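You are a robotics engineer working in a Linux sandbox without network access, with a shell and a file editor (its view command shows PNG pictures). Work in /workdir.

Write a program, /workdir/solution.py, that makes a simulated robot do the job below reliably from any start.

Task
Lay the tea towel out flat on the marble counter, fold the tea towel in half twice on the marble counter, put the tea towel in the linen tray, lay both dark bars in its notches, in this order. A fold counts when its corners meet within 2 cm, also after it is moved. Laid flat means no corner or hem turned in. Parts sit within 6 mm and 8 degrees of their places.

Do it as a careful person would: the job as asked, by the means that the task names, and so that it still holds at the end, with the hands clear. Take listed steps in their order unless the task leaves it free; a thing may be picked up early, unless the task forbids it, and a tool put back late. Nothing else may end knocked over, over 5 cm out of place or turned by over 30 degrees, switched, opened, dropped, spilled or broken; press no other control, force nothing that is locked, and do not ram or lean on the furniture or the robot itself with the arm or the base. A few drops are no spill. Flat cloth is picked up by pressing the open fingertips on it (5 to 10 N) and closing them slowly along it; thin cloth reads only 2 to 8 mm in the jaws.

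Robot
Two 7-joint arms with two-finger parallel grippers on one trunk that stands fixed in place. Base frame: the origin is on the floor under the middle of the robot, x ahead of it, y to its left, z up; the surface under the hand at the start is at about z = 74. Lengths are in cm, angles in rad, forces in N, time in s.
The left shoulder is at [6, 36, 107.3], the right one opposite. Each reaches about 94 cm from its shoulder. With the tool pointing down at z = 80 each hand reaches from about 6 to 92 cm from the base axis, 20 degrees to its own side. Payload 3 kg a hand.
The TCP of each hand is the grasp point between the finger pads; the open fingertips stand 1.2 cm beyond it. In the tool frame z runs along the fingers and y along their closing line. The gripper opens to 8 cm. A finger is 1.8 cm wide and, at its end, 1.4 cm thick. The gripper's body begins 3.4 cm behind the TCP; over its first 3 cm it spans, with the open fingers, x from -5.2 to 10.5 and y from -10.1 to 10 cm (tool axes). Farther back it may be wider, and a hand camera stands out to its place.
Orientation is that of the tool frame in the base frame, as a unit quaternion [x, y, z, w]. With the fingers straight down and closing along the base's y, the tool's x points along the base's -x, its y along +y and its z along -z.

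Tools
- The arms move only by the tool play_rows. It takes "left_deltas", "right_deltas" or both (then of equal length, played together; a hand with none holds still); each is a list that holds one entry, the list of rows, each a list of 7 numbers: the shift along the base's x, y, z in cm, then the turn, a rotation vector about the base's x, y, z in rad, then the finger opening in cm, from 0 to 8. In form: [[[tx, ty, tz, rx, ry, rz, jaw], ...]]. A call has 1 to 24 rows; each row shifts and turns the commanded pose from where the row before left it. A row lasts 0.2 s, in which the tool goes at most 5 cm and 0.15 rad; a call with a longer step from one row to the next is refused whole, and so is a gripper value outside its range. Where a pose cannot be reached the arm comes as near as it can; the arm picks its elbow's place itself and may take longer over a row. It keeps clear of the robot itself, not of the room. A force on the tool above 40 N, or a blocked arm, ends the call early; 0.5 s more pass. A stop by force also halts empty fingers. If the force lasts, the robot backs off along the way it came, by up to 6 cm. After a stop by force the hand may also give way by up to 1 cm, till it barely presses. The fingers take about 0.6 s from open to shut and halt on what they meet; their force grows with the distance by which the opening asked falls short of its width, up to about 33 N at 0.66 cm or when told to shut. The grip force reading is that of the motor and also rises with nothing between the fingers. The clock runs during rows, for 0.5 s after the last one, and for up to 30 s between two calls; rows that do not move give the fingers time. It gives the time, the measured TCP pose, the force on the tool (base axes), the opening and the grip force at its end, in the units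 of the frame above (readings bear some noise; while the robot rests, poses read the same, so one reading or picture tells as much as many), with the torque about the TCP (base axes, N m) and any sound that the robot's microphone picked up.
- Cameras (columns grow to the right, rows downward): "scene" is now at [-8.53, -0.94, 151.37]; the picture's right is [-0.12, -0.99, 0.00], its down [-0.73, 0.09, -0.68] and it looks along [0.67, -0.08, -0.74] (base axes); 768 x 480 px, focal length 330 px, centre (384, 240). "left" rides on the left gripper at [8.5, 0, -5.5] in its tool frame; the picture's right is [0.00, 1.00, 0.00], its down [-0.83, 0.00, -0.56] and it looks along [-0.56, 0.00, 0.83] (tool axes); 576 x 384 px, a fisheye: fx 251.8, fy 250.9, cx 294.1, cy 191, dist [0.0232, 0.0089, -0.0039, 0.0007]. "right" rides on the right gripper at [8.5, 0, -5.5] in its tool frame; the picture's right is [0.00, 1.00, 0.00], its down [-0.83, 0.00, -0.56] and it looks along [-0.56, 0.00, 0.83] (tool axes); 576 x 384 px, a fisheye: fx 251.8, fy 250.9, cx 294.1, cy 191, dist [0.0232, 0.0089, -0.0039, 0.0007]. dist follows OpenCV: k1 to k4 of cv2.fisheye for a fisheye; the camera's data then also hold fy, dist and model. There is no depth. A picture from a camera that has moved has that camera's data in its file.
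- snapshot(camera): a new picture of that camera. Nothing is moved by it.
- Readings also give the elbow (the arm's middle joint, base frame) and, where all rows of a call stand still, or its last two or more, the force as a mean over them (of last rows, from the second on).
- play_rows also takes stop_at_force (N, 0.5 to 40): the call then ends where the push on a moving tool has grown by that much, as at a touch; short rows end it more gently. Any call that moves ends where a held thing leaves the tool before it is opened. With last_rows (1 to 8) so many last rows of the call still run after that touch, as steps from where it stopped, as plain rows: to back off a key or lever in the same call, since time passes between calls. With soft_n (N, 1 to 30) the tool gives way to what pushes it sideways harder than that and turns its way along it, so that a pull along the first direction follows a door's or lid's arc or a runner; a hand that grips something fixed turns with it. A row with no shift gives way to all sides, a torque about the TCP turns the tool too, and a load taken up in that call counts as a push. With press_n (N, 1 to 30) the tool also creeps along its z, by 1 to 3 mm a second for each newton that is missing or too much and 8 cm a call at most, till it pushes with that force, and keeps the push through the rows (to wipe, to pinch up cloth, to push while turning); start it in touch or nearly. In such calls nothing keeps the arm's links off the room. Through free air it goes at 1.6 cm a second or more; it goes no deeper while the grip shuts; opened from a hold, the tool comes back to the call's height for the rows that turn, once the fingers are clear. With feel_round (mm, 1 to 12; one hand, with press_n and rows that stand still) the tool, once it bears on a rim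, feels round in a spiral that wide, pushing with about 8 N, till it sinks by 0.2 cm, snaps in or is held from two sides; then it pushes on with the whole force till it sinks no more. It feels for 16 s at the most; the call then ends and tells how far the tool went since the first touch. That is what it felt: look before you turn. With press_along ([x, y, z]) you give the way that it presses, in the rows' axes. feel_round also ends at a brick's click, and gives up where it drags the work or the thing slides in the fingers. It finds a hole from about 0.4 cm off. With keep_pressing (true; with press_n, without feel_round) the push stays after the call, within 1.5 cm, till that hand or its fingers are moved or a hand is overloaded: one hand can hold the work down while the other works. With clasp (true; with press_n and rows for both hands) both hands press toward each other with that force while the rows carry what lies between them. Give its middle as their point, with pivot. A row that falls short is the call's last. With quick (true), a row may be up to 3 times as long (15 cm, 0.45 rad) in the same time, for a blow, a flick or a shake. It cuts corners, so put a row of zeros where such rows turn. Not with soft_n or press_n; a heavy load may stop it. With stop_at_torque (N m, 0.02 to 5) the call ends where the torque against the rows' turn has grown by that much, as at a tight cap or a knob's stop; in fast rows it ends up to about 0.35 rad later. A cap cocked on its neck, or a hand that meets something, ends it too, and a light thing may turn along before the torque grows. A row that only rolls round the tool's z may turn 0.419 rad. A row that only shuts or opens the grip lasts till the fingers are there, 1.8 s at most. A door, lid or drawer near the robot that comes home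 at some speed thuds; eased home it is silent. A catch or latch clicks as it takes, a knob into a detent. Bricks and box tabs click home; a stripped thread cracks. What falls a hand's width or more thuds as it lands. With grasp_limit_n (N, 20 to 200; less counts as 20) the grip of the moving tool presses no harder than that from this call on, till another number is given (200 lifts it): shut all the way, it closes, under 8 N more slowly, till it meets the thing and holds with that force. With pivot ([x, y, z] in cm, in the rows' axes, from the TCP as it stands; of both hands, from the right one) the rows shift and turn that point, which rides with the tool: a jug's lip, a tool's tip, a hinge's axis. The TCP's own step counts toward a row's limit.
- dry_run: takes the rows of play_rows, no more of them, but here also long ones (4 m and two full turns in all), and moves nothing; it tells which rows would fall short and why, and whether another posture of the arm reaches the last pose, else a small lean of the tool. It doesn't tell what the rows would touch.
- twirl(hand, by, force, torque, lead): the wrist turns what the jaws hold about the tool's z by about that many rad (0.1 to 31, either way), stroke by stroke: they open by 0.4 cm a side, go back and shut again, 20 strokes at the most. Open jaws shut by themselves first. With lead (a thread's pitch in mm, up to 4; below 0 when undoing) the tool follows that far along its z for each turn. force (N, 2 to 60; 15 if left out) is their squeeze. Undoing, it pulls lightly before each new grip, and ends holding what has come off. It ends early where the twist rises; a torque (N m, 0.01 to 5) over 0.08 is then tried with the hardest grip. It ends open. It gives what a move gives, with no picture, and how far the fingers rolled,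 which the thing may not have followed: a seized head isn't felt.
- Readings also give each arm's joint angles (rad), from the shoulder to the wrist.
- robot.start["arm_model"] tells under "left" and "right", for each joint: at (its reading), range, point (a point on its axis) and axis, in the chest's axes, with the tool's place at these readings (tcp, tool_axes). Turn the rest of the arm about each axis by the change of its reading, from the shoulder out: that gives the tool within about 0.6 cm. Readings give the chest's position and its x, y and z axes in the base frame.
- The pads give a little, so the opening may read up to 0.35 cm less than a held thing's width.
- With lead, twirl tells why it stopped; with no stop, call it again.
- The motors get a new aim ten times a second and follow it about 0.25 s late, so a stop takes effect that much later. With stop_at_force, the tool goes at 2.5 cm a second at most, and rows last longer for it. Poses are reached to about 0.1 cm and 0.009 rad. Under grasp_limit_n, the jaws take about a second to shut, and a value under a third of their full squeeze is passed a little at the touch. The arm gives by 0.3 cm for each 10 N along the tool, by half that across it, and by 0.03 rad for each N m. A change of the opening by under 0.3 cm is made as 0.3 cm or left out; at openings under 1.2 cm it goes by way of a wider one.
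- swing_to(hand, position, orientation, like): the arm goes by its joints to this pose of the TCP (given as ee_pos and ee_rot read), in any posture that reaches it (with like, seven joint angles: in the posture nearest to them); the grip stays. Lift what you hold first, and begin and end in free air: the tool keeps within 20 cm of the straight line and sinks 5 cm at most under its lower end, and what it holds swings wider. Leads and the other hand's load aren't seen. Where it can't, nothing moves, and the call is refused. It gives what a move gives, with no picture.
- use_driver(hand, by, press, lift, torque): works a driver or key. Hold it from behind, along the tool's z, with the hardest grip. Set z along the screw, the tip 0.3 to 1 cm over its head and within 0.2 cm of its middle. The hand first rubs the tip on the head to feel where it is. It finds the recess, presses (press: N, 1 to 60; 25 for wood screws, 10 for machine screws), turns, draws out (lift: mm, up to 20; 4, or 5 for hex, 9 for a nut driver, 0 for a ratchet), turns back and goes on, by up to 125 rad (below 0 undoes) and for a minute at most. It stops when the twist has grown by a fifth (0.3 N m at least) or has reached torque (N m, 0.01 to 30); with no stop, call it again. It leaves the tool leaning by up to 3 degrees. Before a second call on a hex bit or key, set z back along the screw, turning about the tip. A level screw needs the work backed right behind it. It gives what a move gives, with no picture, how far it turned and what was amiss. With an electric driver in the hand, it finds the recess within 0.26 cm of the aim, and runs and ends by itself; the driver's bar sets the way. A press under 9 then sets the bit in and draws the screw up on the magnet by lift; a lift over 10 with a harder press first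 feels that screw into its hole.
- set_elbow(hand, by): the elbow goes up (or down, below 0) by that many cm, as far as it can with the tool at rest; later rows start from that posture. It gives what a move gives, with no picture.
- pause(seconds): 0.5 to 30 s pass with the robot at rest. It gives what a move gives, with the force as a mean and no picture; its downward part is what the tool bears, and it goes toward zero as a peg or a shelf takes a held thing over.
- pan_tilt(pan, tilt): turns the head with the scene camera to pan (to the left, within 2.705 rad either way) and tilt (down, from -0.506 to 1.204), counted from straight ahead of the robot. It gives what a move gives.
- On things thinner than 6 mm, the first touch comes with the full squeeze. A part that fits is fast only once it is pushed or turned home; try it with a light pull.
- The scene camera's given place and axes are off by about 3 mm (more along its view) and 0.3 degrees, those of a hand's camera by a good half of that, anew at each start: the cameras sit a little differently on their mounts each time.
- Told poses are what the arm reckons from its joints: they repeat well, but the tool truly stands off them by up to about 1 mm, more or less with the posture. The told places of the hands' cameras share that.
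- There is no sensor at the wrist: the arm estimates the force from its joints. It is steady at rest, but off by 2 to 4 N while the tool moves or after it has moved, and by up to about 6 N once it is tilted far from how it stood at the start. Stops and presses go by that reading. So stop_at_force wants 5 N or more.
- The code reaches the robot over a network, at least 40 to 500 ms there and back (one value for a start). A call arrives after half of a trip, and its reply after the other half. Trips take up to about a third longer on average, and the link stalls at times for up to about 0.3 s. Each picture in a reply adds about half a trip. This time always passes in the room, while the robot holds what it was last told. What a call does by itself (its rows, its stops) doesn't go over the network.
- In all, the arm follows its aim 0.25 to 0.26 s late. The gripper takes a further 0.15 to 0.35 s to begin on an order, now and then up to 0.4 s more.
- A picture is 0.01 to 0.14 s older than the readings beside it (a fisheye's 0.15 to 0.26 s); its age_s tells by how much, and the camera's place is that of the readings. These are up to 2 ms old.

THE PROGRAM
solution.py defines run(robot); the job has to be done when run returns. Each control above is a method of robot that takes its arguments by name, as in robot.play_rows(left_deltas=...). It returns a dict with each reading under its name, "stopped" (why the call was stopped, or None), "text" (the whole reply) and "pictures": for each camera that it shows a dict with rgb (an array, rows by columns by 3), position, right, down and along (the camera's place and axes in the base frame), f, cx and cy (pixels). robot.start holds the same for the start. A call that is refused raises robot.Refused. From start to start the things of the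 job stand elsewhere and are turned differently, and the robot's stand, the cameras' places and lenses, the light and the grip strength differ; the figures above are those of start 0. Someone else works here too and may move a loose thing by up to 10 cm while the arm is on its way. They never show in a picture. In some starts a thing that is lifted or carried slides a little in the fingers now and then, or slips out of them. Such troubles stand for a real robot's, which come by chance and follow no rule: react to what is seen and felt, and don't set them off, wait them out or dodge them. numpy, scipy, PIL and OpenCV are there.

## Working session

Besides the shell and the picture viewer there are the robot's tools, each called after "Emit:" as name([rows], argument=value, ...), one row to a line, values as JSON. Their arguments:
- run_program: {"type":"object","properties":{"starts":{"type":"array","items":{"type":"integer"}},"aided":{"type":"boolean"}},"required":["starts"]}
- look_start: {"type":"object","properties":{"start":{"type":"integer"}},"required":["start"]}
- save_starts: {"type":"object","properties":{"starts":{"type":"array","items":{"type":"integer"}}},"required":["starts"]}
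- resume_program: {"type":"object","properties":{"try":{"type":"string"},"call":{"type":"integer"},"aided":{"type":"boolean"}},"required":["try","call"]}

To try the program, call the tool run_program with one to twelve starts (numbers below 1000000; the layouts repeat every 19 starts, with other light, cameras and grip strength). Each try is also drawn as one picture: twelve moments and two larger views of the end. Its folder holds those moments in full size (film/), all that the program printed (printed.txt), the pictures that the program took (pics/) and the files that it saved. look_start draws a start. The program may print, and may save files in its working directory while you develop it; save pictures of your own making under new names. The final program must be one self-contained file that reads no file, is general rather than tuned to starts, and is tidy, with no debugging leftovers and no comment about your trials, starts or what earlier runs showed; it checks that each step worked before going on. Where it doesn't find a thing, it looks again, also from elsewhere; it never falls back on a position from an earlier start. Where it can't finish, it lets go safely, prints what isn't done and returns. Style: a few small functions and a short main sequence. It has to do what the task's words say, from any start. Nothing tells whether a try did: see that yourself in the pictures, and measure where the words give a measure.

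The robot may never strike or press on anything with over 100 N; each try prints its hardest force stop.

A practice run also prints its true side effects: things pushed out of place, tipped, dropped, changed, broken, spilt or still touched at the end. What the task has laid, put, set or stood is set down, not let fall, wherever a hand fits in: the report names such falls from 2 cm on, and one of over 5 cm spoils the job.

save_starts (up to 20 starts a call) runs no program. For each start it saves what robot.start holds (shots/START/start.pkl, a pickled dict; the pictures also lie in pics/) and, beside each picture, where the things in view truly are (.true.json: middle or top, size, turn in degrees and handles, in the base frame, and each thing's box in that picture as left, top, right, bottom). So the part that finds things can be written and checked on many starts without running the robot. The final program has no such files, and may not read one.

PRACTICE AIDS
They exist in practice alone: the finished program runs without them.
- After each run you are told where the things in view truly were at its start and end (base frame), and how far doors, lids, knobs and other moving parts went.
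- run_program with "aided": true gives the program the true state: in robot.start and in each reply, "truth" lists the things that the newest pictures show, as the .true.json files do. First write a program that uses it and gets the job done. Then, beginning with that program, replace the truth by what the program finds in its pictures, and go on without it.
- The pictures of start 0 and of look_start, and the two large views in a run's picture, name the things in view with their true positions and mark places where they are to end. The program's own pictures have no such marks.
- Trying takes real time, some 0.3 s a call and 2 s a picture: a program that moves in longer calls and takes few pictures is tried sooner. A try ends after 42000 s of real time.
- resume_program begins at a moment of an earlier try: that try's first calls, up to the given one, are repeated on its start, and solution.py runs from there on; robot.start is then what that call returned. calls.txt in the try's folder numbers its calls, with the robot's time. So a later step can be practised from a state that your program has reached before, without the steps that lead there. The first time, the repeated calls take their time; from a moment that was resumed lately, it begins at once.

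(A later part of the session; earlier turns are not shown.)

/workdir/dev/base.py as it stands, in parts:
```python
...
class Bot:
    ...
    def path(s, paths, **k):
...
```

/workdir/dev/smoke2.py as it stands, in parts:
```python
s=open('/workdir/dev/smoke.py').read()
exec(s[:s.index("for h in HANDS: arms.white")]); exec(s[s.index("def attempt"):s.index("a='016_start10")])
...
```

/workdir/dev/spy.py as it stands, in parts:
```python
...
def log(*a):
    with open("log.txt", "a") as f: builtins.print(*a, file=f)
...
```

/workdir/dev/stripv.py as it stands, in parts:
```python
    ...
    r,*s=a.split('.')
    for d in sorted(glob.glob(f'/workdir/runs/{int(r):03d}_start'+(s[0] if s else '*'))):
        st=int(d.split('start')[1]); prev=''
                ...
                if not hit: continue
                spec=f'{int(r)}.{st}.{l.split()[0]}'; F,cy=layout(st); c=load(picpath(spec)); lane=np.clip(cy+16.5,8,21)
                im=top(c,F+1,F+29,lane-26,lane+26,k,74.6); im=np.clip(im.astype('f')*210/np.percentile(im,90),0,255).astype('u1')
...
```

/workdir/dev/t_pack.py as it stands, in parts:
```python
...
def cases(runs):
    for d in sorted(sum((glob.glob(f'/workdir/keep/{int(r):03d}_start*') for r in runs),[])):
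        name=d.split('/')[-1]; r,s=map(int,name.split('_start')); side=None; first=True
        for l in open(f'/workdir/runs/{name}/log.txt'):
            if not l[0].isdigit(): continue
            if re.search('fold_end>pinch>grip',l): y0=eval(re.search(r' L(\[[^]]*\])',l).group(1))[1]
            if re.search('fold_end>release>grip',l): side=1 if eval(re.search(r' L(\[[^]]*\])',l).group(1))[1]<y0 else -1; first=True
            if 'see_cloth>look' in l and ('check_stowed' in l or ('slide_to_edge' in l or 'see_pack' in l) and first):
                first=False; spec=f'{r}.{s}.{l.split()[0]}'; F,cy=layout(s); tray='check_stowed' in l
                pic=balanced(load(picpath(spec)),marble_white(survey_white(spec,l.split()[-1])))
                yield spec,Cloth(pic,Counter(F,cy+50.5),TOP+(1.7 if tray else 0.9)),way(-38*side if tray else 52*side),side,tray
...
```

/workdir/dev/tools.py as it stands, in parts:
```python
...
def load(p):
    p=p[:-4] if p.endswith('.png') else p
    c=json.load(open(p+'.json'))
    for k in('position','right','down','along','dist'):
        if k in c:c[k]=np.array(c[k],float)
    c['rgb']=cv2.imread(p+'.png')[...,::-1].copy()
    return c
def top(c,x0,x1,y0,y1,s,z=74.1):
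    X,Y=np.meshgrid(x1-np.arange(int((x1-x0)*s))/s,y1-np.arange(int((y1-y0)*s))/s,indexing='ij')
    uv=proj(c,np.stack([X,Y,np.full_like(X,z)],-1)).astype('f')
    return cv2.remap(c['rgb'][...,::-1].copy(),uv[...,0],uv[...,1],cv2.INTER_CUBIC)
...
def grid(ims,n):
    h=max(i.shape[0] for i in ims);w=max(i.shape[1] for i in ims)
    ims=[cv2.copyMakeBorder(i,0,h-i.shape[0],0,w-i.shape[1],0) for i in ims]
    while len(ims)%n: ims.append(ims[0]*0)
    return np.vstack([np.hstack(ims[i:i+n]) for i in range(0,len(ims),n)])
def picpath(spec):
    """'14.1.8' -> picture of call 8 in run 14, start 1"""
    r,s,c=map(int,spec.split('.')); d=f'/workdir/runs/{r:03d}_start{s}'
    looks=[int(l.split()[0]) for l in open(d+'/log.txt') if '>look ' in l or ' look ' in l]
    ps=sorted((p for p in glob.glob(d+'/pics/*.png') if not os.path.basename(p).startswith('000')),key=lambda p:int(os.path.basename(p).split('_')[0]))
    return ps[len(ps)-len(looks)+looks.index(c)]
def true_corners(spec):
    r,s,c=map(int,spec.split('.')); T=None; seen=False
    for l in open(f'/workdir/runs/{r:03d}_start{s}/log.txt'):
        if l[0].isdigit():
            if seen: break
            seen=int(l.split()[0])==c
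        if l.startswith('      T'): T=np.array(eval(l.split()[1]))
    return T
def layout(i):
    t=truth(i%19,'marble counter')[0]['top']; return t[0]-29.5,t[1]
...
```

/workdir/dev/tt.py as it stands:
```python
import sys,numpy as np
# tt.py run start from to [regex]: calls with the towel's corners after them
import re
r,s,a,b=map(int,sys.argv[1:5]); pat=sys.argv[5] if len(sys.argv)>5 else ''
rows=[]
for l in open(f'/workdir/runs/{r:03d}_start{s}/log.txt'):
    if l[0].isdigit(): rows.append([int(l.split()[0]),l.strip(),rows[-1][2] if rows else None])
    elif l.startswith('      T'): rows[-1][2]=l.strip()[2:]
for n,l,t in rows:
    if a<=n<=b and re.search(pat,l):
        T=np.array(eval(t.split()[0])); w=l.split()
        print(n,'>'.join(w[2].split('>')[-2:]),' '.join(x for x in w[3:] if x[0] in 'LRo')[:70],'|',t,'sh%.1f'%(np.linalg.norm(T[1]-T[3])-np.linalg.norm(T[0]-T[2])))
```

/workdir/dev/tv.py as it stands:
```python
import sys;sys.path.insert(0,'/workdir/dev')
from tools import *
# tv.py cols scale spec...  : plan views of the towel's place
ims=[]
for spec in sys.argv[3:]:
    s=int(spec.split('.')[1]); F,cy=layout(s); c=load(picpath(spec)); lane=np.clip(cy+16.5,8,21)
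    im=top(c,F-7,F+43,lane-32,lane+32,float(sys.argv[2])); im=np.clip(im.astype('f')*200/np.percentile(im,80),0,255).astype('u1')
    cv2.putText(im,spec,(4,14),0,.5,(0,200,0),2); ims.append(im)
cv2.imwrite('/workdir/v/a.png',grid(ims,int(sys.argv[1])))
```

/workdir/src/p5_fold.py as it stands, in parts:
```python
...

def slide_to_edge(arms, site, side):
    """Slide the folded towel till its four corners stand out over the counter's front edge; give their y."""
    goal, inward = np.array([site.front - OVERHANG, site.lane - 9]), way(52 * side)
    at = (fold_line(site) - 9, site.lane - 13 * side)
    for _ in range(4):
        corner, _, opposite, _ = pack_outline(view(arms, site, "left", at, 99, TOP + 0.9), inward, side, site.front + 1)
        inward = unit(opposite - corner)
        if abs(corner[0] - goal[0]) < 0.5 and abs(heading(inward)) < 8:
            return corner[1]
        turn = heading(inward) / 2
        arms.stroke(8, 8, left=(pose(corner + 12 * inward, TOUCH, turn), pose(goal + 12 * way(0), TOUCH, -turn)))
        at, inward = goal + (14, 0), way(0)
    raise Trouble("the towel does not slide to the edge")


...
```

View /workdir/v/a.png

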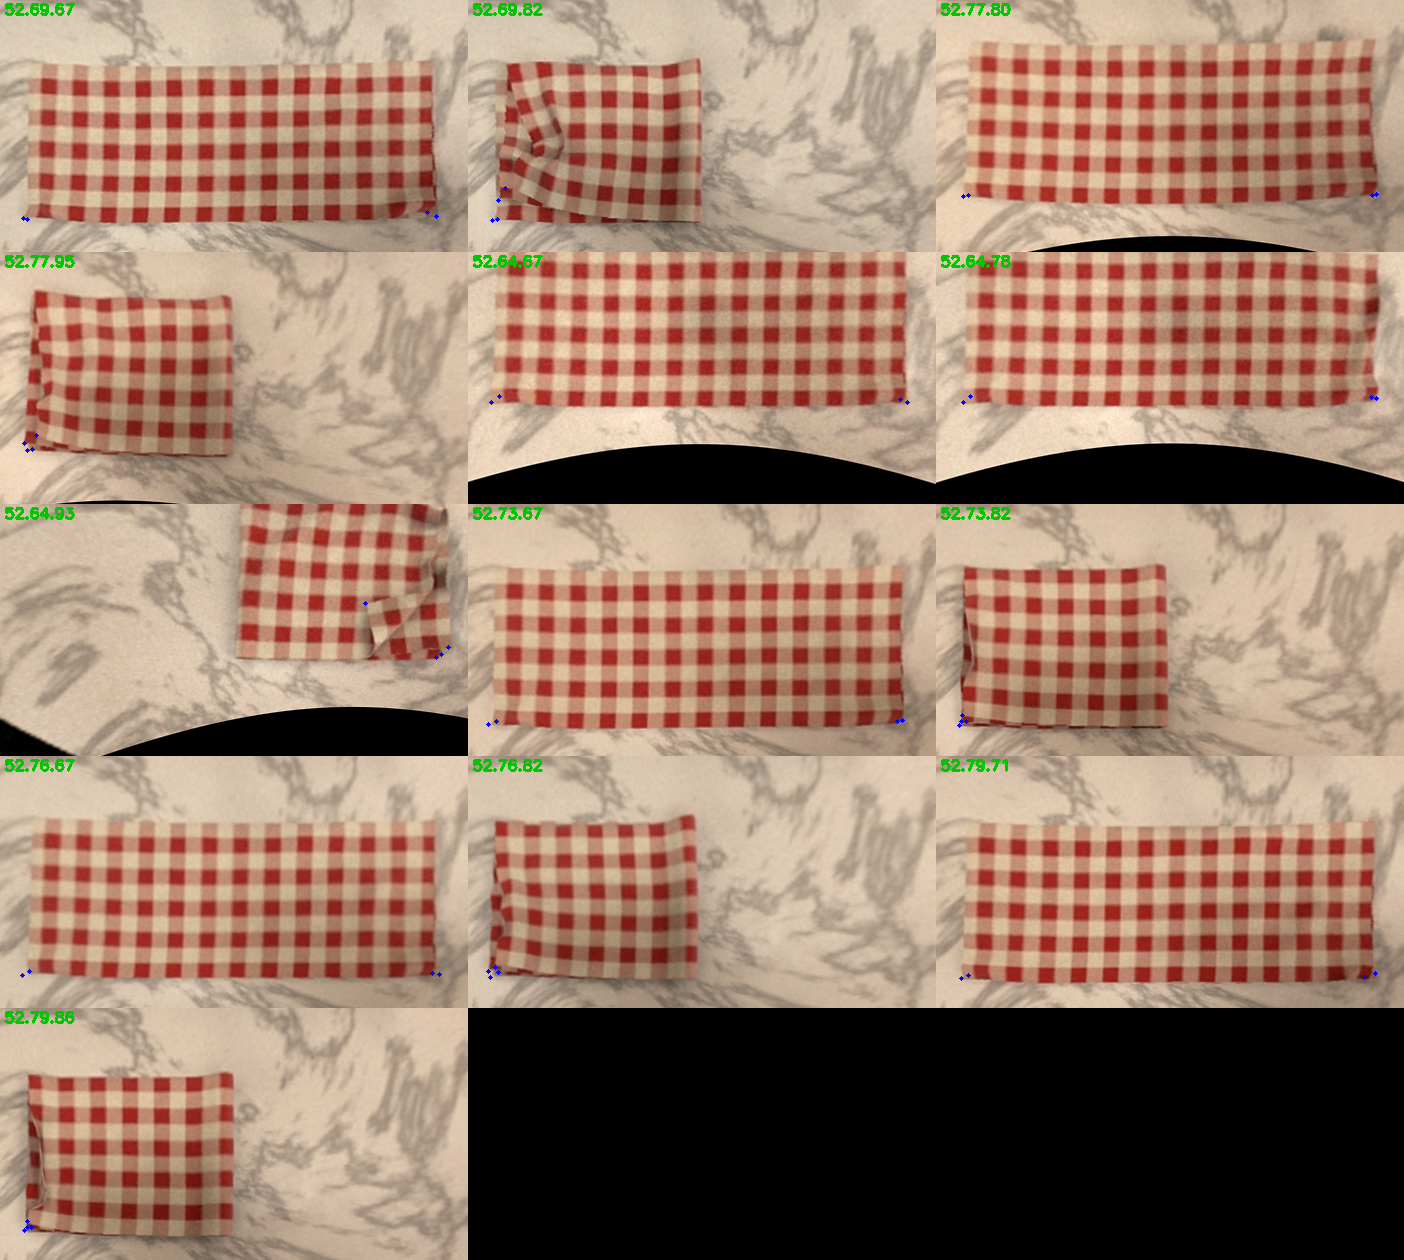

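```bash
cd /workdir; cat dev/f5.py; grep -h "^\*\*" runs/050_start*/log.txt | cut -c1-170 | head -90
```

```text
TRIES, ROUNDS = 1, 6
#        outer face, width, tilt, sweep (1: inner finger static, 0: symmetric, -1: outer static)
V = {"A": (-2, 5.3, 0, 1), "B": (-1.5, 4.8, 3.5, 1), "C": (-1.5, 4.8, 8, 1), "D": (0.9, 3.8, 0, 1), "E": (1.4, 4.4, 0, 0), "F": (-0.5, 4.4, 3, -1)}
def TT(robot): return np.array([t for t in robot.truth if t["name"] == "tea towel"][0]["own_corners"])
def trial(robot):
    arms = Arms(robot); site = survey(arms)
    try:
        sheet = spread(arms, site); near = set(np.argsort(TT(robot)[:, 0])[:2].tolist()); fold_once(arms, site, sheet)
    except Trouble as trouble:
        return print("Not done:", trouble)
    S = {"left": 1, "right": -1}
    for n in range(4):
        name = "ABCDEF"[(START + n) % 6]; outer, w, tilt, sweep = V[name]
        try:
            try: strip = see_strip(arms, site)
            except Trouble: return print("bad strip")
            T = TT(robot); K = {"left": np.argsort(T[:, 1])[2:], "right": np.argsort(T[:, 1])[:2]}
            start = {h: near + 8.5 * unit(far - near) for h, (near, far) in zip(HANDS, (strip[[0, 3]], strip[[1, 2]]))}
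            across = left_of(unit(strip[1] - strip[0])); inward = {h: -S[h] * left_of(across) for h in HANDS}
            at = lambda h, d, z, t=0: pose(start[h] + d * inward[h], z, heading(across), S[h] * t)
            arms.jaw.update(left=w, right=w)
            arms.move(**{h: [at(h, outer + w / 2, 88, tilt)] for h in HANDS})
            arms.touch_down(**{h: at(h, outer + w / 2, TOUCH + 0.06 * tilt, tilt) for h in HANDS})
            widths, step = np.linspace(w, 1.4, round((w - 1.4) / 0.6) + 1, retstep=True)
            arms.press(PUSH, **{h: [[*inward[h] * -step / 2 * sweep, 0, 0, 0, 0, j] for j in widths[1:]] for h in HANDS})
            arms.grip(0, *HANDS); o = [arms.opening(h) for h in HANDS]
            d = {h: (arms.at(h)[:2] - start[h]) @ inward[h] for h in HANDS}
            with suppress(Trouble): arms.move(step=2.5, **{h: [at(h, d[h] + 3, 80), at(h, d[h] + 5, 84)] for h in HANDS})
            U = TT(robot)
            for i, h in enumerate(HANDS):
                k = sorted(K[h].tolist(), key=lambda i: i in near); log(f"   V {name} n{n} {h[0]} lowout {S[h] * (T[k[0], 1] - T[k[1], 1]):.1f} dx {T[k[1], 0] - T[k[0], 0]:.1f} o {o[i]} {arms.opening(h)} z {R(U[k, 2] - 74)} moved {R(S[h] * (T[k, 1] - U[k, 1]))} d {d[h]:.1f}")
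            arms.look("left"); arms.look("right")
            with suppress(Trouble): arms.move(step=2, **{h: [at(h, d[h] + 3, 80), at(h, d[h], 76.6)] for h in HANDS})
            arms.release(7, *HANDS)
        except Trouble as trouble:
            return print("Not done:", trouble)
** bad strip
** Spreading the towel again: the pinch caught no cloth
** bad strip
** Not done: the towel is not laid flat
** bad strip
** Spreading the towel again: stopped in row 17 (left hand): the held thing left the tool
** bad strip
** bad strip
** bad strip
```

```bash
cd /workdir; grep -H "   V " runs/050_start*/log.txt | sed 's/runs.050_start//; s/.log.txt: *//' | sort -k2,2 -k3,3 | cut -c1-120
```

```text
60V A n0 l lowout -0.5 dx -0.7 o 0.64 0.23 z [0.1,8.5] moved [0.3,3.9] d 2.6
60V A n0 r lowout 1.0 dx 0.0 o 0.61 0.61 z [6.9,8.2] moved [3.0,3.3] d 2.8
72V A n0 l lowout -0.9 dx -0.7 o 0.45 0.24 z [0.1,8.2] moved [-0.2,3.8] d 2.5
72V A n0 r lowout 1.0 dx 0.0 o 0.63 0.63 z [5.6,5.9] moved [3.9,3.5] d 2.8
59V A n1 l lowout -0.9 dx 0.2 o 0.24 0.24 z [5.5,7.2] moved [3.5,3.5] d 2.6
59V A n1 r lowout 1.3 dx -0.2 o 0.44 0.43 z [7.1,6.6] moved [3.0,2.3] d 2.6
65V A n1 l lowout -0.1 dx -0.6 o 0.24 0.24 z [0.1,6.7] moved [0.2,2.9] d 2.6
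65V A n1 r lowout -1.4 dx -1.9 o 0.64 0.64 z [7.3,9.4] moved [3.1,4.7] d 2.6
67V B n0 l lowout -0.8 dx -0.7 o 0.5 0.32 z [5.5,7.1] moved [3.7,3.5] d 2.7
67V B n0 r lowout 0.8 dx -0.6 o 0.71 0.69 z [6.5,6.9] moved [3.9,3.6] d 2.8
60V B n1 l lowout -0.2 dx 0.0 o 0.67 0.41 z [5.5,8.7] moved [4.0,3.9] d 2.7
60V B n1 r lowout 1.1 dx -0.1 o 0.61 0.61 z [6.8,7.6] moved [2.9,2.7] d 2.8
72V B n1 l lowout -0.8 dx 0.6 o 0.53 0.42 z [5.4,8.1] moved [3.6,3.7] d 2.7
72V B n1 r lowout 0.9 dx 0.1 o 0.8 0.8 z [5.7,6.2] moved [3.0,3.1] d 2.8
59V B n2 l lowout -0.8 dx 0.4 o 0.31 0.3 z [5.4,7.0] moved [3.4,3.4] d 2.6
59V B n2 r lowout 1.2 dx -0.9 o 0.68 0.65 z [7.2,6.8] moved [3.4,2.7] d 2.8
65V B n2 l lowout 0.6 dx -0.3 o 0.6 0.32 z [6.0,6.9] moved [3.8,2.9] d 2.7
65V B n2 r lowout -1.3 dx -1.9 o 0.72 0.72 z [7.5,9.6] moved [3.3,4.8] d 2.8
62V C n0 l lowout -0.8 dx -0.6 o 0.14 0.13 z [0.1,1.9] moved [0.0,0.1] d 1.1
62V C n0 r lowout 0.8 dx -0.5 o 0.16 0.0 z [0.1,0.4] moved [0.1,0.2] d 1.2
68V C n0 l lowout -0.7 dx -0.4 o 0.37 0.2 z [0.1,8.8] moved [0.6,7.3] d 2.6
68V C n0 r lowout 0.6 dx -0.1 o 0.78 0.2 z [0.6,8.6] moved [0.2,5.8] d 2.9
67V C n1 l lowout -0.8 dx -0.4 o 0.25 0.25 z [6.5,7.8] moved [3.7,3.8] d 3.0
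67V C n1 r lowout 0.9 dx -0.1 o 0.9 0.9 z [6.3,6.3] moved [3.6,3.0] d 2.7
60V C n2 l lowout -0.6 dx 0.0 o 0.35 0.32 z [5.6,10.0] moved [4.4,4.6] d 2.8
60V C n2 r lowout 1.0 dx -0.2 o 0.61 0.61 z [6.7,7.6] moved [3.0,2.8] d 2.7
72V C n2 l lowout -0.6 dx 0.1 o 0.28 0.28 z [5.6,7.8] moved [3.2,3.2] d 2.8
72V C n2 r lowout 0.8 dx 0.0 o 0.88 0.88 z [5.5,6.0] moved [4.1,3.5] d 2.7
59V C n3 l lowout -2.1 dx -2.0 o 0.25 0.25 z [4.1,7.0] moved [2.7,2.6] d 1.9
59V C n3 r lowout 1.1 dx -0.8 o 0.46 0.44 z [7.6,7.2] moved [2.8,2.4] d 2.1
65V C n3 l lowout -0.9 dx -3.5 o 0.36 0.32 z [7.2,7.1] moved [5.2,4.0] d 2.8
65V C n3 r lowout -1.4 dx -1.9 o 0.76 0.72 z [7.3,9.9] moved [3.2,5.1] d 2.8
57V D n0 l lowout -1.1 dx -0.7 o 0.23 0.21 z [0.1,5.9] moved [0.8,4.9] d 4.0
57V D n0 r lowout 1.2 dx -0.3 o 0.3 0.21 z [0.7,5.9] moved [0.2,4.8] d 4.0
63V D n0 l lowout -2.2 dx -2.8 o 0.24 0.22 z [0.1,9.5] moved [0.1,5.2] d 4.1
63V D n0 r lowout 0.8 dx -1.3 o 0.24 0.24 z [0.9,7.3] moved [0.2,4.1] d 4.2
62V D n1 l lowout -1.0 dx -0.1 o 0.36 0.29 z [5.3,8.9] moved [4.9,4.8] d 4.1
62V D n1 r lowout 0.9 dx -0.5 o 0.55 0.16 z [0.1,0.3] moved [0.6,5.5] d 4.1
68V D n1 l lowout -0.8 dx 1.3 o 0.54 0.54 z [6.4,8.0] moved [5.4,5.4] d 4.0
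68V D n1 r lowout 0.6 dx 0.3 o 0.48 0.2 z [0.7,5.6] moved [-0.2,4.7] d 4.1
67V D n2 l lowout -0.9 dx 0.4 o 0.67 0.25 z [0.2,7.4] moved [-0.1,4.3] d 3.9
67V D n2 r lowout 0.7 dx -0.7 o 0.69 0.34 z [6.7,6.9] moved [4.7,4.2] d 4.1
60V D n3 l lowout -0.4 dx 0.2 o 0.43 0.41 z [7.2,9.7] moved [4.7,4.9] d 4.1
60V D n3 r lowout 1.0 dx -0.3 o 0.43 0.38 z [7.6,8.1] moved [4.3,3.5] d 4.2
72V D n3 l lowout -0.8 dx 0.6 o 0.56 0.21 z [0.1,5.6] moved [0.1,5.0] d 4.0
72V D n3 r lowout 1.0 dx 0.0 o 0.49 0.24 z [0.1,5.9] moved [0.4,4.3] d 4.2
58V E n0 l lowout -0.6 dx -1.1 o 0.56 0.2 z [0.1,4.2] moved [0.5,4.5] d 4.0
58V E n0 r lowout 1.3 dx -0.5 o 0.55 0.21 z [0.5,5.8] moved [0.6,2.0] d 4.0
70V E n0 l lowout -0.8 dx -0.4 o 0.0 0.0 z [0.1,1.7] moved [1.3,1.8] d 3.7
70V E n0 r lowout 1.1 dx -0.5 o 0.7 0.28 z [3.3,6.6] moved [5.4,2.9] d 4.1
57V E n1 l lowout 0.1 dx 4.1 o 0.38 0.29 z [2.8,6.2] moved [6.0,4.1] d 4.2
57V E n1 r lowout 3.0 dx 5.6 o 0.65 0.34 z [7.3,9.2] moved [3.0,4.9] d 4.3
63V E n1 l lowout -1.7 dx -2.0 o 0.49 0.35 z [7.6,7.4] moved [6.2,5.6] d 4.0
63V E n1 r lowout 1.1 dx 1.2 o 0.7 0.3 z [9.6,8.4] moved [6.0,3.8] d 4.2
62V E n2 l lowout -0.7 dx 0.0 o 0.71 0.34 z [4.8,6.8] moved [5.9,5.3] d 4.0
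62V E n2 r lowout 4.8 dx 6.0 o 0.74 0.34 z [0.1,5.5] moved [-0.2,1.2] d 4.2
59V F n0 l lowout -1.0 dx -0.7 o 0.44 0.24 z [5.5,7.3] moved [1.8,1.8] d 0.7
59V F n0 r lowout 1.3 dx -0.1 o 0.0 0.0 z [0.1,1.3] moved [1.5,1.4] d 0.7
65V F n0 l lowout 0.0 dx -0.6 o 0.0 0.0 z [0.1,0.7] moved [1.9,1.9] d 0.4
65V F n0 r lowout -1.6 dx -1.8 o 0.72 0.68 z [7.4,9.5] moved [1.0,2.7] d 0.5
62V F n3 l lowout -1.1 dx -0.6 o 0.89 0.38 z [3.9,6.9] moved [3.0,2.5] d 0.9
62V F n3 r lowout 2.8 dx 5.3 o 0.74 0.26 z [7.4,6.8] moved [2.3,2.8] d 1.0
```

```bash
cd /workdir; cat > dev/endv.py <<'E'
import sys;sys.path.insert(0,'/workdir/dev')
from tools import *
import re
# endv.py run : the strip's end before fold 2 and the pack's open end after it
ims=[[],[]]
for a in sys.argv[1:]:
  r,*s=a.split('.')
  for d in sorted(glob.glob(f'/workdir/runs/{int(r):03d}_start'+(s[0] if s else '*'))):
    st=int(d.split('start')[1]); F,cy=layout(st); lane=np.clip(cy+16.5,8,21); last=None; o=None; x0=max(F,38)+1
    for l in open(d+'/log.txt'):
        if not l[0].isdigit(): continue
        if 'see_strip' in l and 'look' in l: last=f'{int(r)}.{st}.{l.split()[0]}'
        if re.search('fold_end>pinch>grip',l): y0=eval(re.search(r' L(\[[^]]*\])',l).group(1))[1]; o=l.split()[-1]; side=1 if y0>lane else -1
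        if o and 'look' in l and ('slide_to_edge' in l or 'see_pack' in l):
            for row,spec,y in ((0,last,lane+side*20),(1,f'{int(r)}.{st}.{l.split()[0]}',lane-side*20)):
                im=top(load(picpath(spec)),x0,x0+23,y-6,y+6,14,74.6); im=np.clip(im.astype('f')*210/np.percentile(im,90),0,255).astype('u1')
                cv2.putText(im,f'{st} {o}',(4,14),0,.5,(0,200,0),2); ims[row].append(im)
            o=None
cv2.imwrite('/workdir/v/a.png',np.vstack([np.hstack(r) for r in ims]))
E
python dev/endv.py 52
```

```text
(no output)
```

View /workdir/v/a.png

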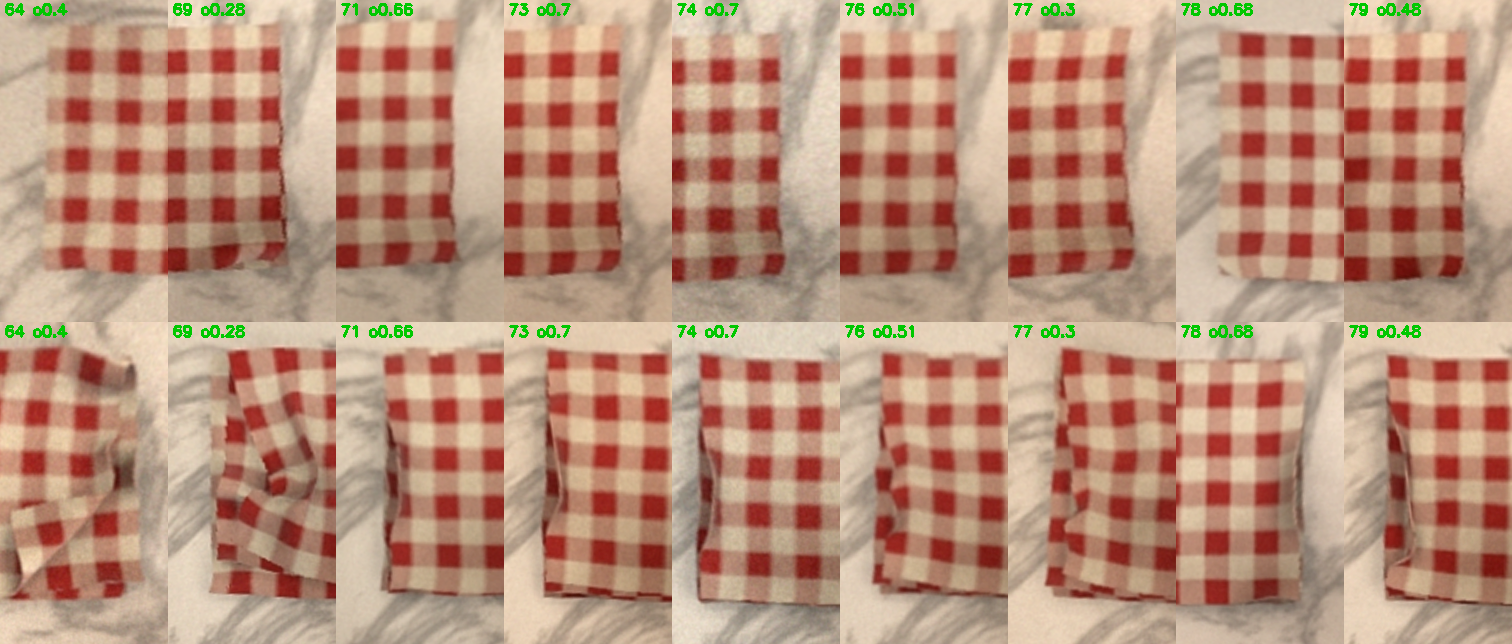

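```bash
cd /workdir; python dev/f2q.py 44 45 46 47 51 | cut -c1-175; for r in 044 045 046 047; do f=$(ls runs/${r}_start*/solution.py | head -1); echo $r; grep -n "arms.pinch(5.3\|arms.pinch(.*Edge(start" $f; done
```

```text
044_start104  | grip 0.29 0.29 z[76.8, 78.4] 0.29 -> 46.1/46.1 | grip 0.48 0.22 z[74.4, 78.8] 0.22 -> 46.1/46.1 | grip 0.29 0.29 z[76.2, 78.9] 0.29 -> 46.2/46.2
044_start106  | grip 0.29 0.29 z[78.6, 79.3] 0.29 -> 46.4/46.4 | grip 1.01 0.92 z[74.9, 80.4] 0.92 -> 29.1/29.2
046_start20  | grip 0.64 0.62 z[77.1, 77.2] 0.62 -> 1.1/1.8 clamp 0.46 1.1/1.5 tray 0.9/1.4 end 0.9/1.4
046_start27  | grip 1.16 1.16 z[74.2, 79.5] 1.16 -> 22.9/22.9 pat 22.9/22.9
046_start31  | grip 0.84 0.55 z[76.6, 77.6] 0.58 -> 1.1/2.3 pat 1.0/1.5 clamp 0.43 1.1/1.5 tray 5.2/5.3 end 5.2/5.2
047_start38  | grip 0.55 0.31 z[79.3, 80.7] 0.31 -> 45.9/45.9 | grip 0.62 0.35 z[76.1, 78.4] 0.35 -> 5.9/5.9 clamp 0.53 5.3/5.4 tray 5.4/5.5 end 5.4/5.5
047_start39  | grip 0.7 0.68 z[77.7, 78.0] 0.68 -> 0.6/1.3 clamp 0.48 2.8/3.5 tray 2.6/2.8 end 2.6/2.8
047_start41  | grip 0.47 0.2 z[74.5, 76.3] 0.2 -> 45.8/45.8 | grip 0.31 0.31 z[76.9, 78.9] 0.31 -> 45.7/45.7 | grip 0.55 0.2 z[74.3, 76.6] 0.2 -> 45.7/45.7 | grip 0.2 0.2 z[74
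047_start42  | grip 0.72 0.65 z[77.8, 78.0] 0.68 -> 1.8/2.3 clamp 0.43 1.7/1.7 tray 2.8/2.9 end 2.8/2.9
047_start45  | grip 0.65 0.62 z[77.4, 77.4] 0.65 -> 1.2/2.2
047_start48  | grip 0.62 0.28 z[77.9, 78.5] 0.28 -> 45.5/45.5 | grip 0.74 0.19 z[75.1, 78.2] 0.19 -> 45.5/45.5 | grip 1.08 1.02 z[74.3, 77.7] 1.02 -> 45.6/45.6 | grip 0.19 0.1
047_start51  | grip 0.63 0.6 z[75.7, 77.3] 0.61 -> 0.7/2.4 clamp 0.5 0.9/1.1 tray 0.9/1.7 end 0.9/1.7
047_start52  | grip 1.06 1.04 z[76.2, 77.4] 1.04 -> 45.8/45.8 | grip 0.27 0.25 z[74.8, 78.2] 0.25 -> 45.6/45.6 | grip 1.03 0.44 z[77.4, 78.0] 0.4 -> 4.1/5.0 clamp 0.53 4.9/5.0
047_start53  | grip 0.51 0.51 z[77.9, 79.8] 0.51 -> 5.9/5.9 clamp 0.41 5.5/6.2 tray 7.9/7.9 end 7.9/7.9
047_start55  | grip 0.39 0.24 z[79.0, 80.0] 0.24 -> 45.7/45.7 | grip 0.46 0.24 z[76.9, 77.5] 0.24 -> 45.9/45.9 | grip 0.68 0.26 z[78.9, 79.3] 0.26 -> 46.0/46.0 | grip 0.26 0.2
047_start56  | grip 0.23 0.23 z[74.1, 77.0] 0.23 -> 45.6/45.6 | grip 0.61 0.27 z[77.3, 78.1] 0.27 -> 45.5/45.5 | grip 0.7 0.68 z[76.9, 77.6] 0.65 -> 1.5/2.3 clamp 0.43 1.0/1.1
044
911:    arms.pinch(5.3, 10, left=Edge(start, across, along))
045
949:    arms.pinch(5.3, 10, left=Edge(start, across, along))
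046
987:    arms.pinch(5.3, left=Edge(start, across, along))
047
1004:    arms.pinch(5.3, left=Edge(start, across, along))
```

```bash
cd /workdir; python dev/story.py 52 60 75 80 66 | cut -c1-900; grep -E "fit_sheet|^\*\*" runs/052_start75/log.txt | cut -c1-210
```

```text
s66 [194] DRAW 24:Lc0(2,0.24) ~ 34tail:Rc2(4,0.53) △ 48:Rc1(1,0.28) LAY U0.42@59(0.95) SQUARE U0.60@67(0.95) F1 72:L0.42R0.45 strip80=2.9,3.5 {towel is out of shape} {towel is not folded and in the tray, and no bar is laid}
s75 [488] 19:Lc0(2,0.26) ~ 29tail:Rc2(1,0.49) △ 43:Rc1(2,0.24) LAY U2.68@54(0.97) SMOOTH U2.51@67(0.97) DRAW 84:Lc0(2,0.24)Rc1(2,0.0) 88:Rc1(2,0.44) LAY U3.51@99(0.98) SMOOTH U2.95@112(0.97) DRAW 129:Lc0(2,0.24)Rc1(2,0.27) LAY U2.83@140(0.99) DRAW 152:Lc0(2,0.24) ~ 162tail:Rc2(2,0.29) △ 176:Rc1(2,0.41) LAY U1.93@187(0.98) SMOOTH {towel is not laid flat} {towel is not folded and in the tray, and no bar is laid}
s80 [463] 19:Lc0(1,0.69) ~ 29tail:Rc2(4,0.6) △ 49:Lc3(1,0.49) ~ 59tail:Rc1(2,0.27) △ 73:Rc2(2,0.33) LAY U4.06@84(0.98) SMOOTH U3.04@97(0.99) DRAW 114:Lc3(2,0.57)Rc2(2,0.27) LAY !115: the held thing left t {stopped in row 3 (left hand): the held thing left the tool} DRAW 136:Lc3(1,0.65) ~ !137: the held thing left t {stopped in row 3 (left hand): the held thing left the tool} DRAW 155:Lc3(1,0.2) ~ 165tail:Rc1(2,0.33) △ 179:Rc2(2,0.25) LAY U4.34@190(0.99) SMOOTH {towel is not laid flat} {towel is not folded and in the tray, and no bar is laid}
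   fit_sheet U 2.68 std 0.065 flaw 0.36 tips [-0.1,-0.2,1.5,0.0] sides [45.9,32.3,44.8,34.9] quad [[47.8,36.0],[47.2,-9.8],[79.5,-10.5],[82.7,34.2]]
   fit_sheet U 2.51 std 0.063 flaw 0.36 tips [-0.3,-0.2,1.6,-0.0] sides [46.0,32.5,44.5,35.6] quad [[47.0,36.5],[46.8,-9.6],[79.3,-9.7],[82.6,34.6]]
   fit_sheet U 3.51 std 0.065 flaw 0.37 tips [-0.3,0.6,1.6,-0.1] sides [45.5,31.5,44.9,35.5] quad [[47.5,35.8],[47.0,-9.8],[78.5,-11.2],[82.9,33.4]]
   fit_sheet U 2.95 std 0.063 flaw 0.36 tips [-0.3,0.3,1.6,-0.0] sides [45.6,32.1,44.4,35.6] quad [[46.9,36.3],[46.9,-9.2],[79.0,-9.7],[82.4,34.5]]
   fit_sheet U 2.83 std 0.064 flaw 0.37 tips [-0.2,0.1,1.6,-0.1] sides [46.0,32.2,44.7,35.0] quad [[47.5,35.9],[47.4,-10.1],[79.6,-10.2],[82.5,34.4]]
   fit_sheet U 1.93 std 0.064 flaw 0.32 tips [0.2,-0.1,1.1,-0.1] sides [46.0,33.1,44.8,34.8] quad [[47.6,35.5],[47.4,-10.5],[80.5,-10.4],[82.3,34.4]]
** Starting over with the towel: the towel is not laid flat
** Not done: the towel is not folded and in the tray, and no bar is laid
```

```bash
cd /workdir; grep -E "overview.*look" runs/052_start75/log.txt | cut -d' ' -f1 | tr '\n' ' '; echo; grep -E "overview.*look" runs/052_start80/log.txt | cut -d' ' -f1 | tr '\n' ' '; a=$(grep -E "overview.*look" runs/052_start75/log.txt | cut -d' ' -f1 | tail -6 | sed 's/^/52.75./'); b=$(grep -E "overview.*look" runs/052_start80/log.txt | cut -d' ' -f1 | tail -6| sed 's/^/52.80./'); python dev/tv.py 4 6 $a $b
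```

```text
12 54 67 99 112 140 187 
12 42 84 97 124 143 190 
```

View /workdir/v/a.png

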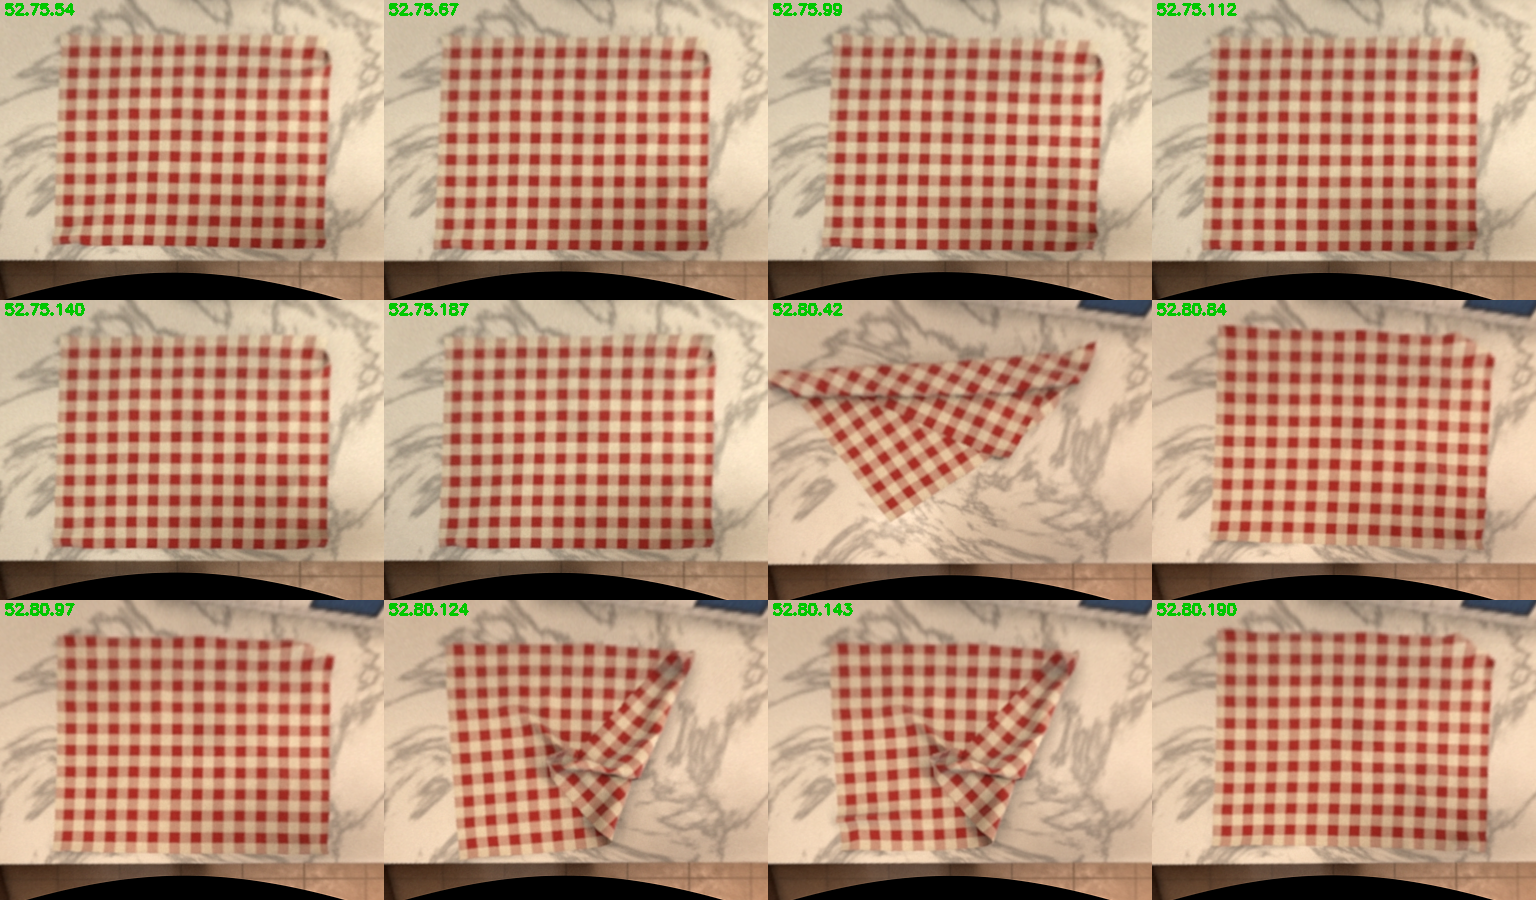

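```bash
cd /workdir; sed -n 1,60p dev/tools.py; python dev/tt.py 52 75 24 56 | cut -c1-200 | grep -E "T \[|pinch|release" | head -50
```

```text
import cv2,numpy as np,json,pickle,glob,os,sys
def proj(c,P):
    d=np.asarray(P,float)-c['position']
    x,y,z=d@c['right'],d@c['down'],d@c['along']
    if 'dist' in c:
        r=np.maximum(np.hypot(x,y),1e-9);th=np.arctan2(r,z);k=c['dist']
        td=th*(1+k[0]*th**2+k[1]*th**4+k[2]*th**6+k[3]*th**8)
        return np.stack([c['cx']+c['f']*td*x/r,c['cy']+c['fy']*td*y/r],-1)
    return np.stack([c['cx']+c['f']*x/z,c['cy']+c['f']*y/z],-1)
def load(p):
    p=p[:-4] if p.endswith('.png') else p
    c=json.load(open(p+'.json'))
    for k in('position','right','down','along','dist'):
        if k in c:c[k]=np.array(c[k],float)
    c['rgb']=cv2.imread(p+'.png')[...,::-1].copy()
    return c
def top(c,x0,x1,y0,y1,s,z=74.1):
    X,Y=np.meshgrid(x1-np.arange(int((x1-x0)*s))/s,y1-np.arange(int((y1-y0)*s))/s,indexing='ij')
    uv=proj(c,np.stack([X,Y,np.full_like(X,z)],-1)).astype('f')
    return cv2.remap(c['rgb'][...,::-1].copy(),uv[...,0],uv[...,1],cv2.INTER_CUBIC)
def truth(i,name):
    out=[]
    for c in('scene','left','right'):
        for x in json.load(open(f'/workdir/shots/{i}/pics/000_{c}.true.json'))['things']:
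            x.pop('box',None)
            if x['name']==name and x not in out: out.append(x)
    return out
def grid(ims,n):
    h=max(i.shape[0] for i in ims);w=max(i.shape[1] for i in ims)
    ims=[cv2.copyMakeBorder(i,0,h-i.shape[0],0,w-i.shape[1],0) for i in ims]
    while len(ims)%n: ims.append(ims[0]*0)
    return np.vstack([np.hstack(ims[i:i+n]) for i in range(0,len(ims),n)])
def picpath(spec):
    """'14.1.8' -> picture of call 8 in run 14, start 1"""
    r,s,c=map(int,spec.split('.')); d=f'/workdir/runs/{r:03d}_start{s}'
    looks=[int(l.split()[0]) for l in open(d+'/log.txt') if '>look ' in l or ' look ' in l]
    ps=sorted((p for p in glob.glob(d+'/pics/*.png') if not os.path.basename(p).startswith('000')),key=lambda p:int(os.path.basename(p).split('_')[0]))
    return ps[len(ps)-len(looks)+looks.index(c)]
def true_corners(spec):
    r,s,c=map(int,spec.split('.')); T=None; seen=False
    for l in open(f'/workdir/runs/{r:03d}_start{s}/log.txt'):
        if l[0].isdigit():
            if seen: break
            seen=int(l.split()[0])==c
        if l.startswith('      T'): T=np.array(eval(l.split()[1]))
    return T
def layout(i):
    t=truth(i%19,'marble counter')[0]['top']; return t[0]-29.5,t[1]
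def survey_white(spec,cam):
    r,s,c=map(int,spec.split('.'))
    ds=[d for d in sorted(glob.glob(f'/workdir/runs/*_start{s}')) if int(os.path.basename(d)[:3])<=r and glob.glob(d+f'/pics/00[45]_{cam}.png')]
    return load(glob.glob(ds[-1]+f'/pics/00[45]_{cam}.png')[0])['rgb']
25 pinch_tip>move R[57.0,3.2,94.0] o1.46 | [[58.3,43.3,99.6],[60.4,29.6,74.2],[58.4,2.7,74.1],[60.9,32.7,74.1]] 0.27 100.9 sh-44.8
28 pinch>press R[57.0,6.0,75.3] o1.29 | [[58.3,43.3,99.6],[60.4,29.6,74.2],[58.2,5.5,74.1],[60.9,32.7,74.1]] 0.26 100.9 sh-42.5
29 pinch>grip R[57.0,6.2,75.3] o0.49 | [[58.3,43.3,99.6],[60.4,29.6,74.2],[58.3,6.1,74.1],[60.9,32.7,74.1]] 0.26 100.9 sh-42.0
34 release>grip R[75.6,-7.3,84.0] o4.01 | [[75.4,43.8,82.7],[55.1,8.5,74.2],[79.5,-5.9,74.1],[52.2,24.5,74.1]] 0.53 84.0 sh-34.3
38 pinch_mate>move R[56.1,9.7,87.1] o5.97 | [[75.4,43.8,82.8],[55.1,8.5,74.2],[79.5,-5.9,74.1],[52.2,24.5,74.1]] 0.53 84.0 sh-34.4
39 pinch_mate>look  | [[75.4,43.8,82.7],[55.1,8.5,74.2],[79.5,-5.9,74.1],[52.2,24.5,74.1]] 0.53 84.0 sh-34.3
42 pinch>press R[58.0,8.7,75.3] o1.26 | [[75.4,43.8,82.8],[56.4,7.9,74.6],[79.5,-5.9,74.1],[52.2,24.5,74.1]] 0.52 84.0 sh-33.5
43 pinch>grip R[58.1,8.6,75.3] o0.24 | [[75.4,43.8,82.8],[57.1,7.4,74.1],[79.5,-5.9,74.1],[52.2,24.5,74.1]] 0.52 84.0 sh-32.8
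50 release>grip L[51.0,33.8,79.8] o5.0 R[51.0,-7.5,79.7] o5.0 | [[47.4,35.8,74.2],[47.1,-9.0,74.2],[80.9,-8.0,74.4],[82.0,34.4,75.0]] 0.97 75.2 sh0.6
```

```bash
cd /workdir; cat > dev/zc.py <<'E'
import sys;sys.path.insert(0,'/workdir/dev')
from tools import *
# zc.py cols spec:corner ... : zoomed plan views round a true corner
ims=[]
for a in sys.argv[2:]:
    spec,k=a.split(':'); T=true_corners(spec); p=T[int(k)]; s=26
    im=top(load(picpath(spec)),p[0]-7,p[0]+5,p[1]-6,p[1]+6,s,74.3); im=np.clip(im.astype('f')*210/np.percentile(im,90),0,255).astype('u1')
    cv2.circle(im,(6*s,5*s),2,(255,0,0),-1); cv2.putText(im,f'{a} z{p[2]}',(4,14),0,.5,(0,200,0),2); ims.append(im)
cv2.imwrite('/workdir/v/a.png',grid(ims,int(sys.argv[1])))
E
grep -E "look" runs/052_start75/log.txt | cut -d' ' -f1,3,4 | sed 's/spread>//' | head -14 | tr '\n' ';'; python dev/zc.py 4 52.75.54:2 52.75.187:2 52.80.84:1 52.80.190:1
```

```text
1 survey>first_sight>look scene;2 survey>look_with_both>move L[54.2,19.2,106.9];3 survey>look_with_both>rest;4 survey>look_with_both>look left;5 survey>look_with_both>look right;6 survey>look_with_both>move L[68.5,23.1,116.0];7 survey>look_with_both>rest;8 survey>look_with_both>look left;9 survey>look_with_both>look right;12 overview>view>see_cloth>look left;15 spread_by_corner><genexpr>>look left;24 spread_by_corner>pinch_tail>view>see_cloth>look right;37 spread_by_corner>pinch_mate>view>see_cloth>look right;39 spread_by_corner>pinch_mate>look right;
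```

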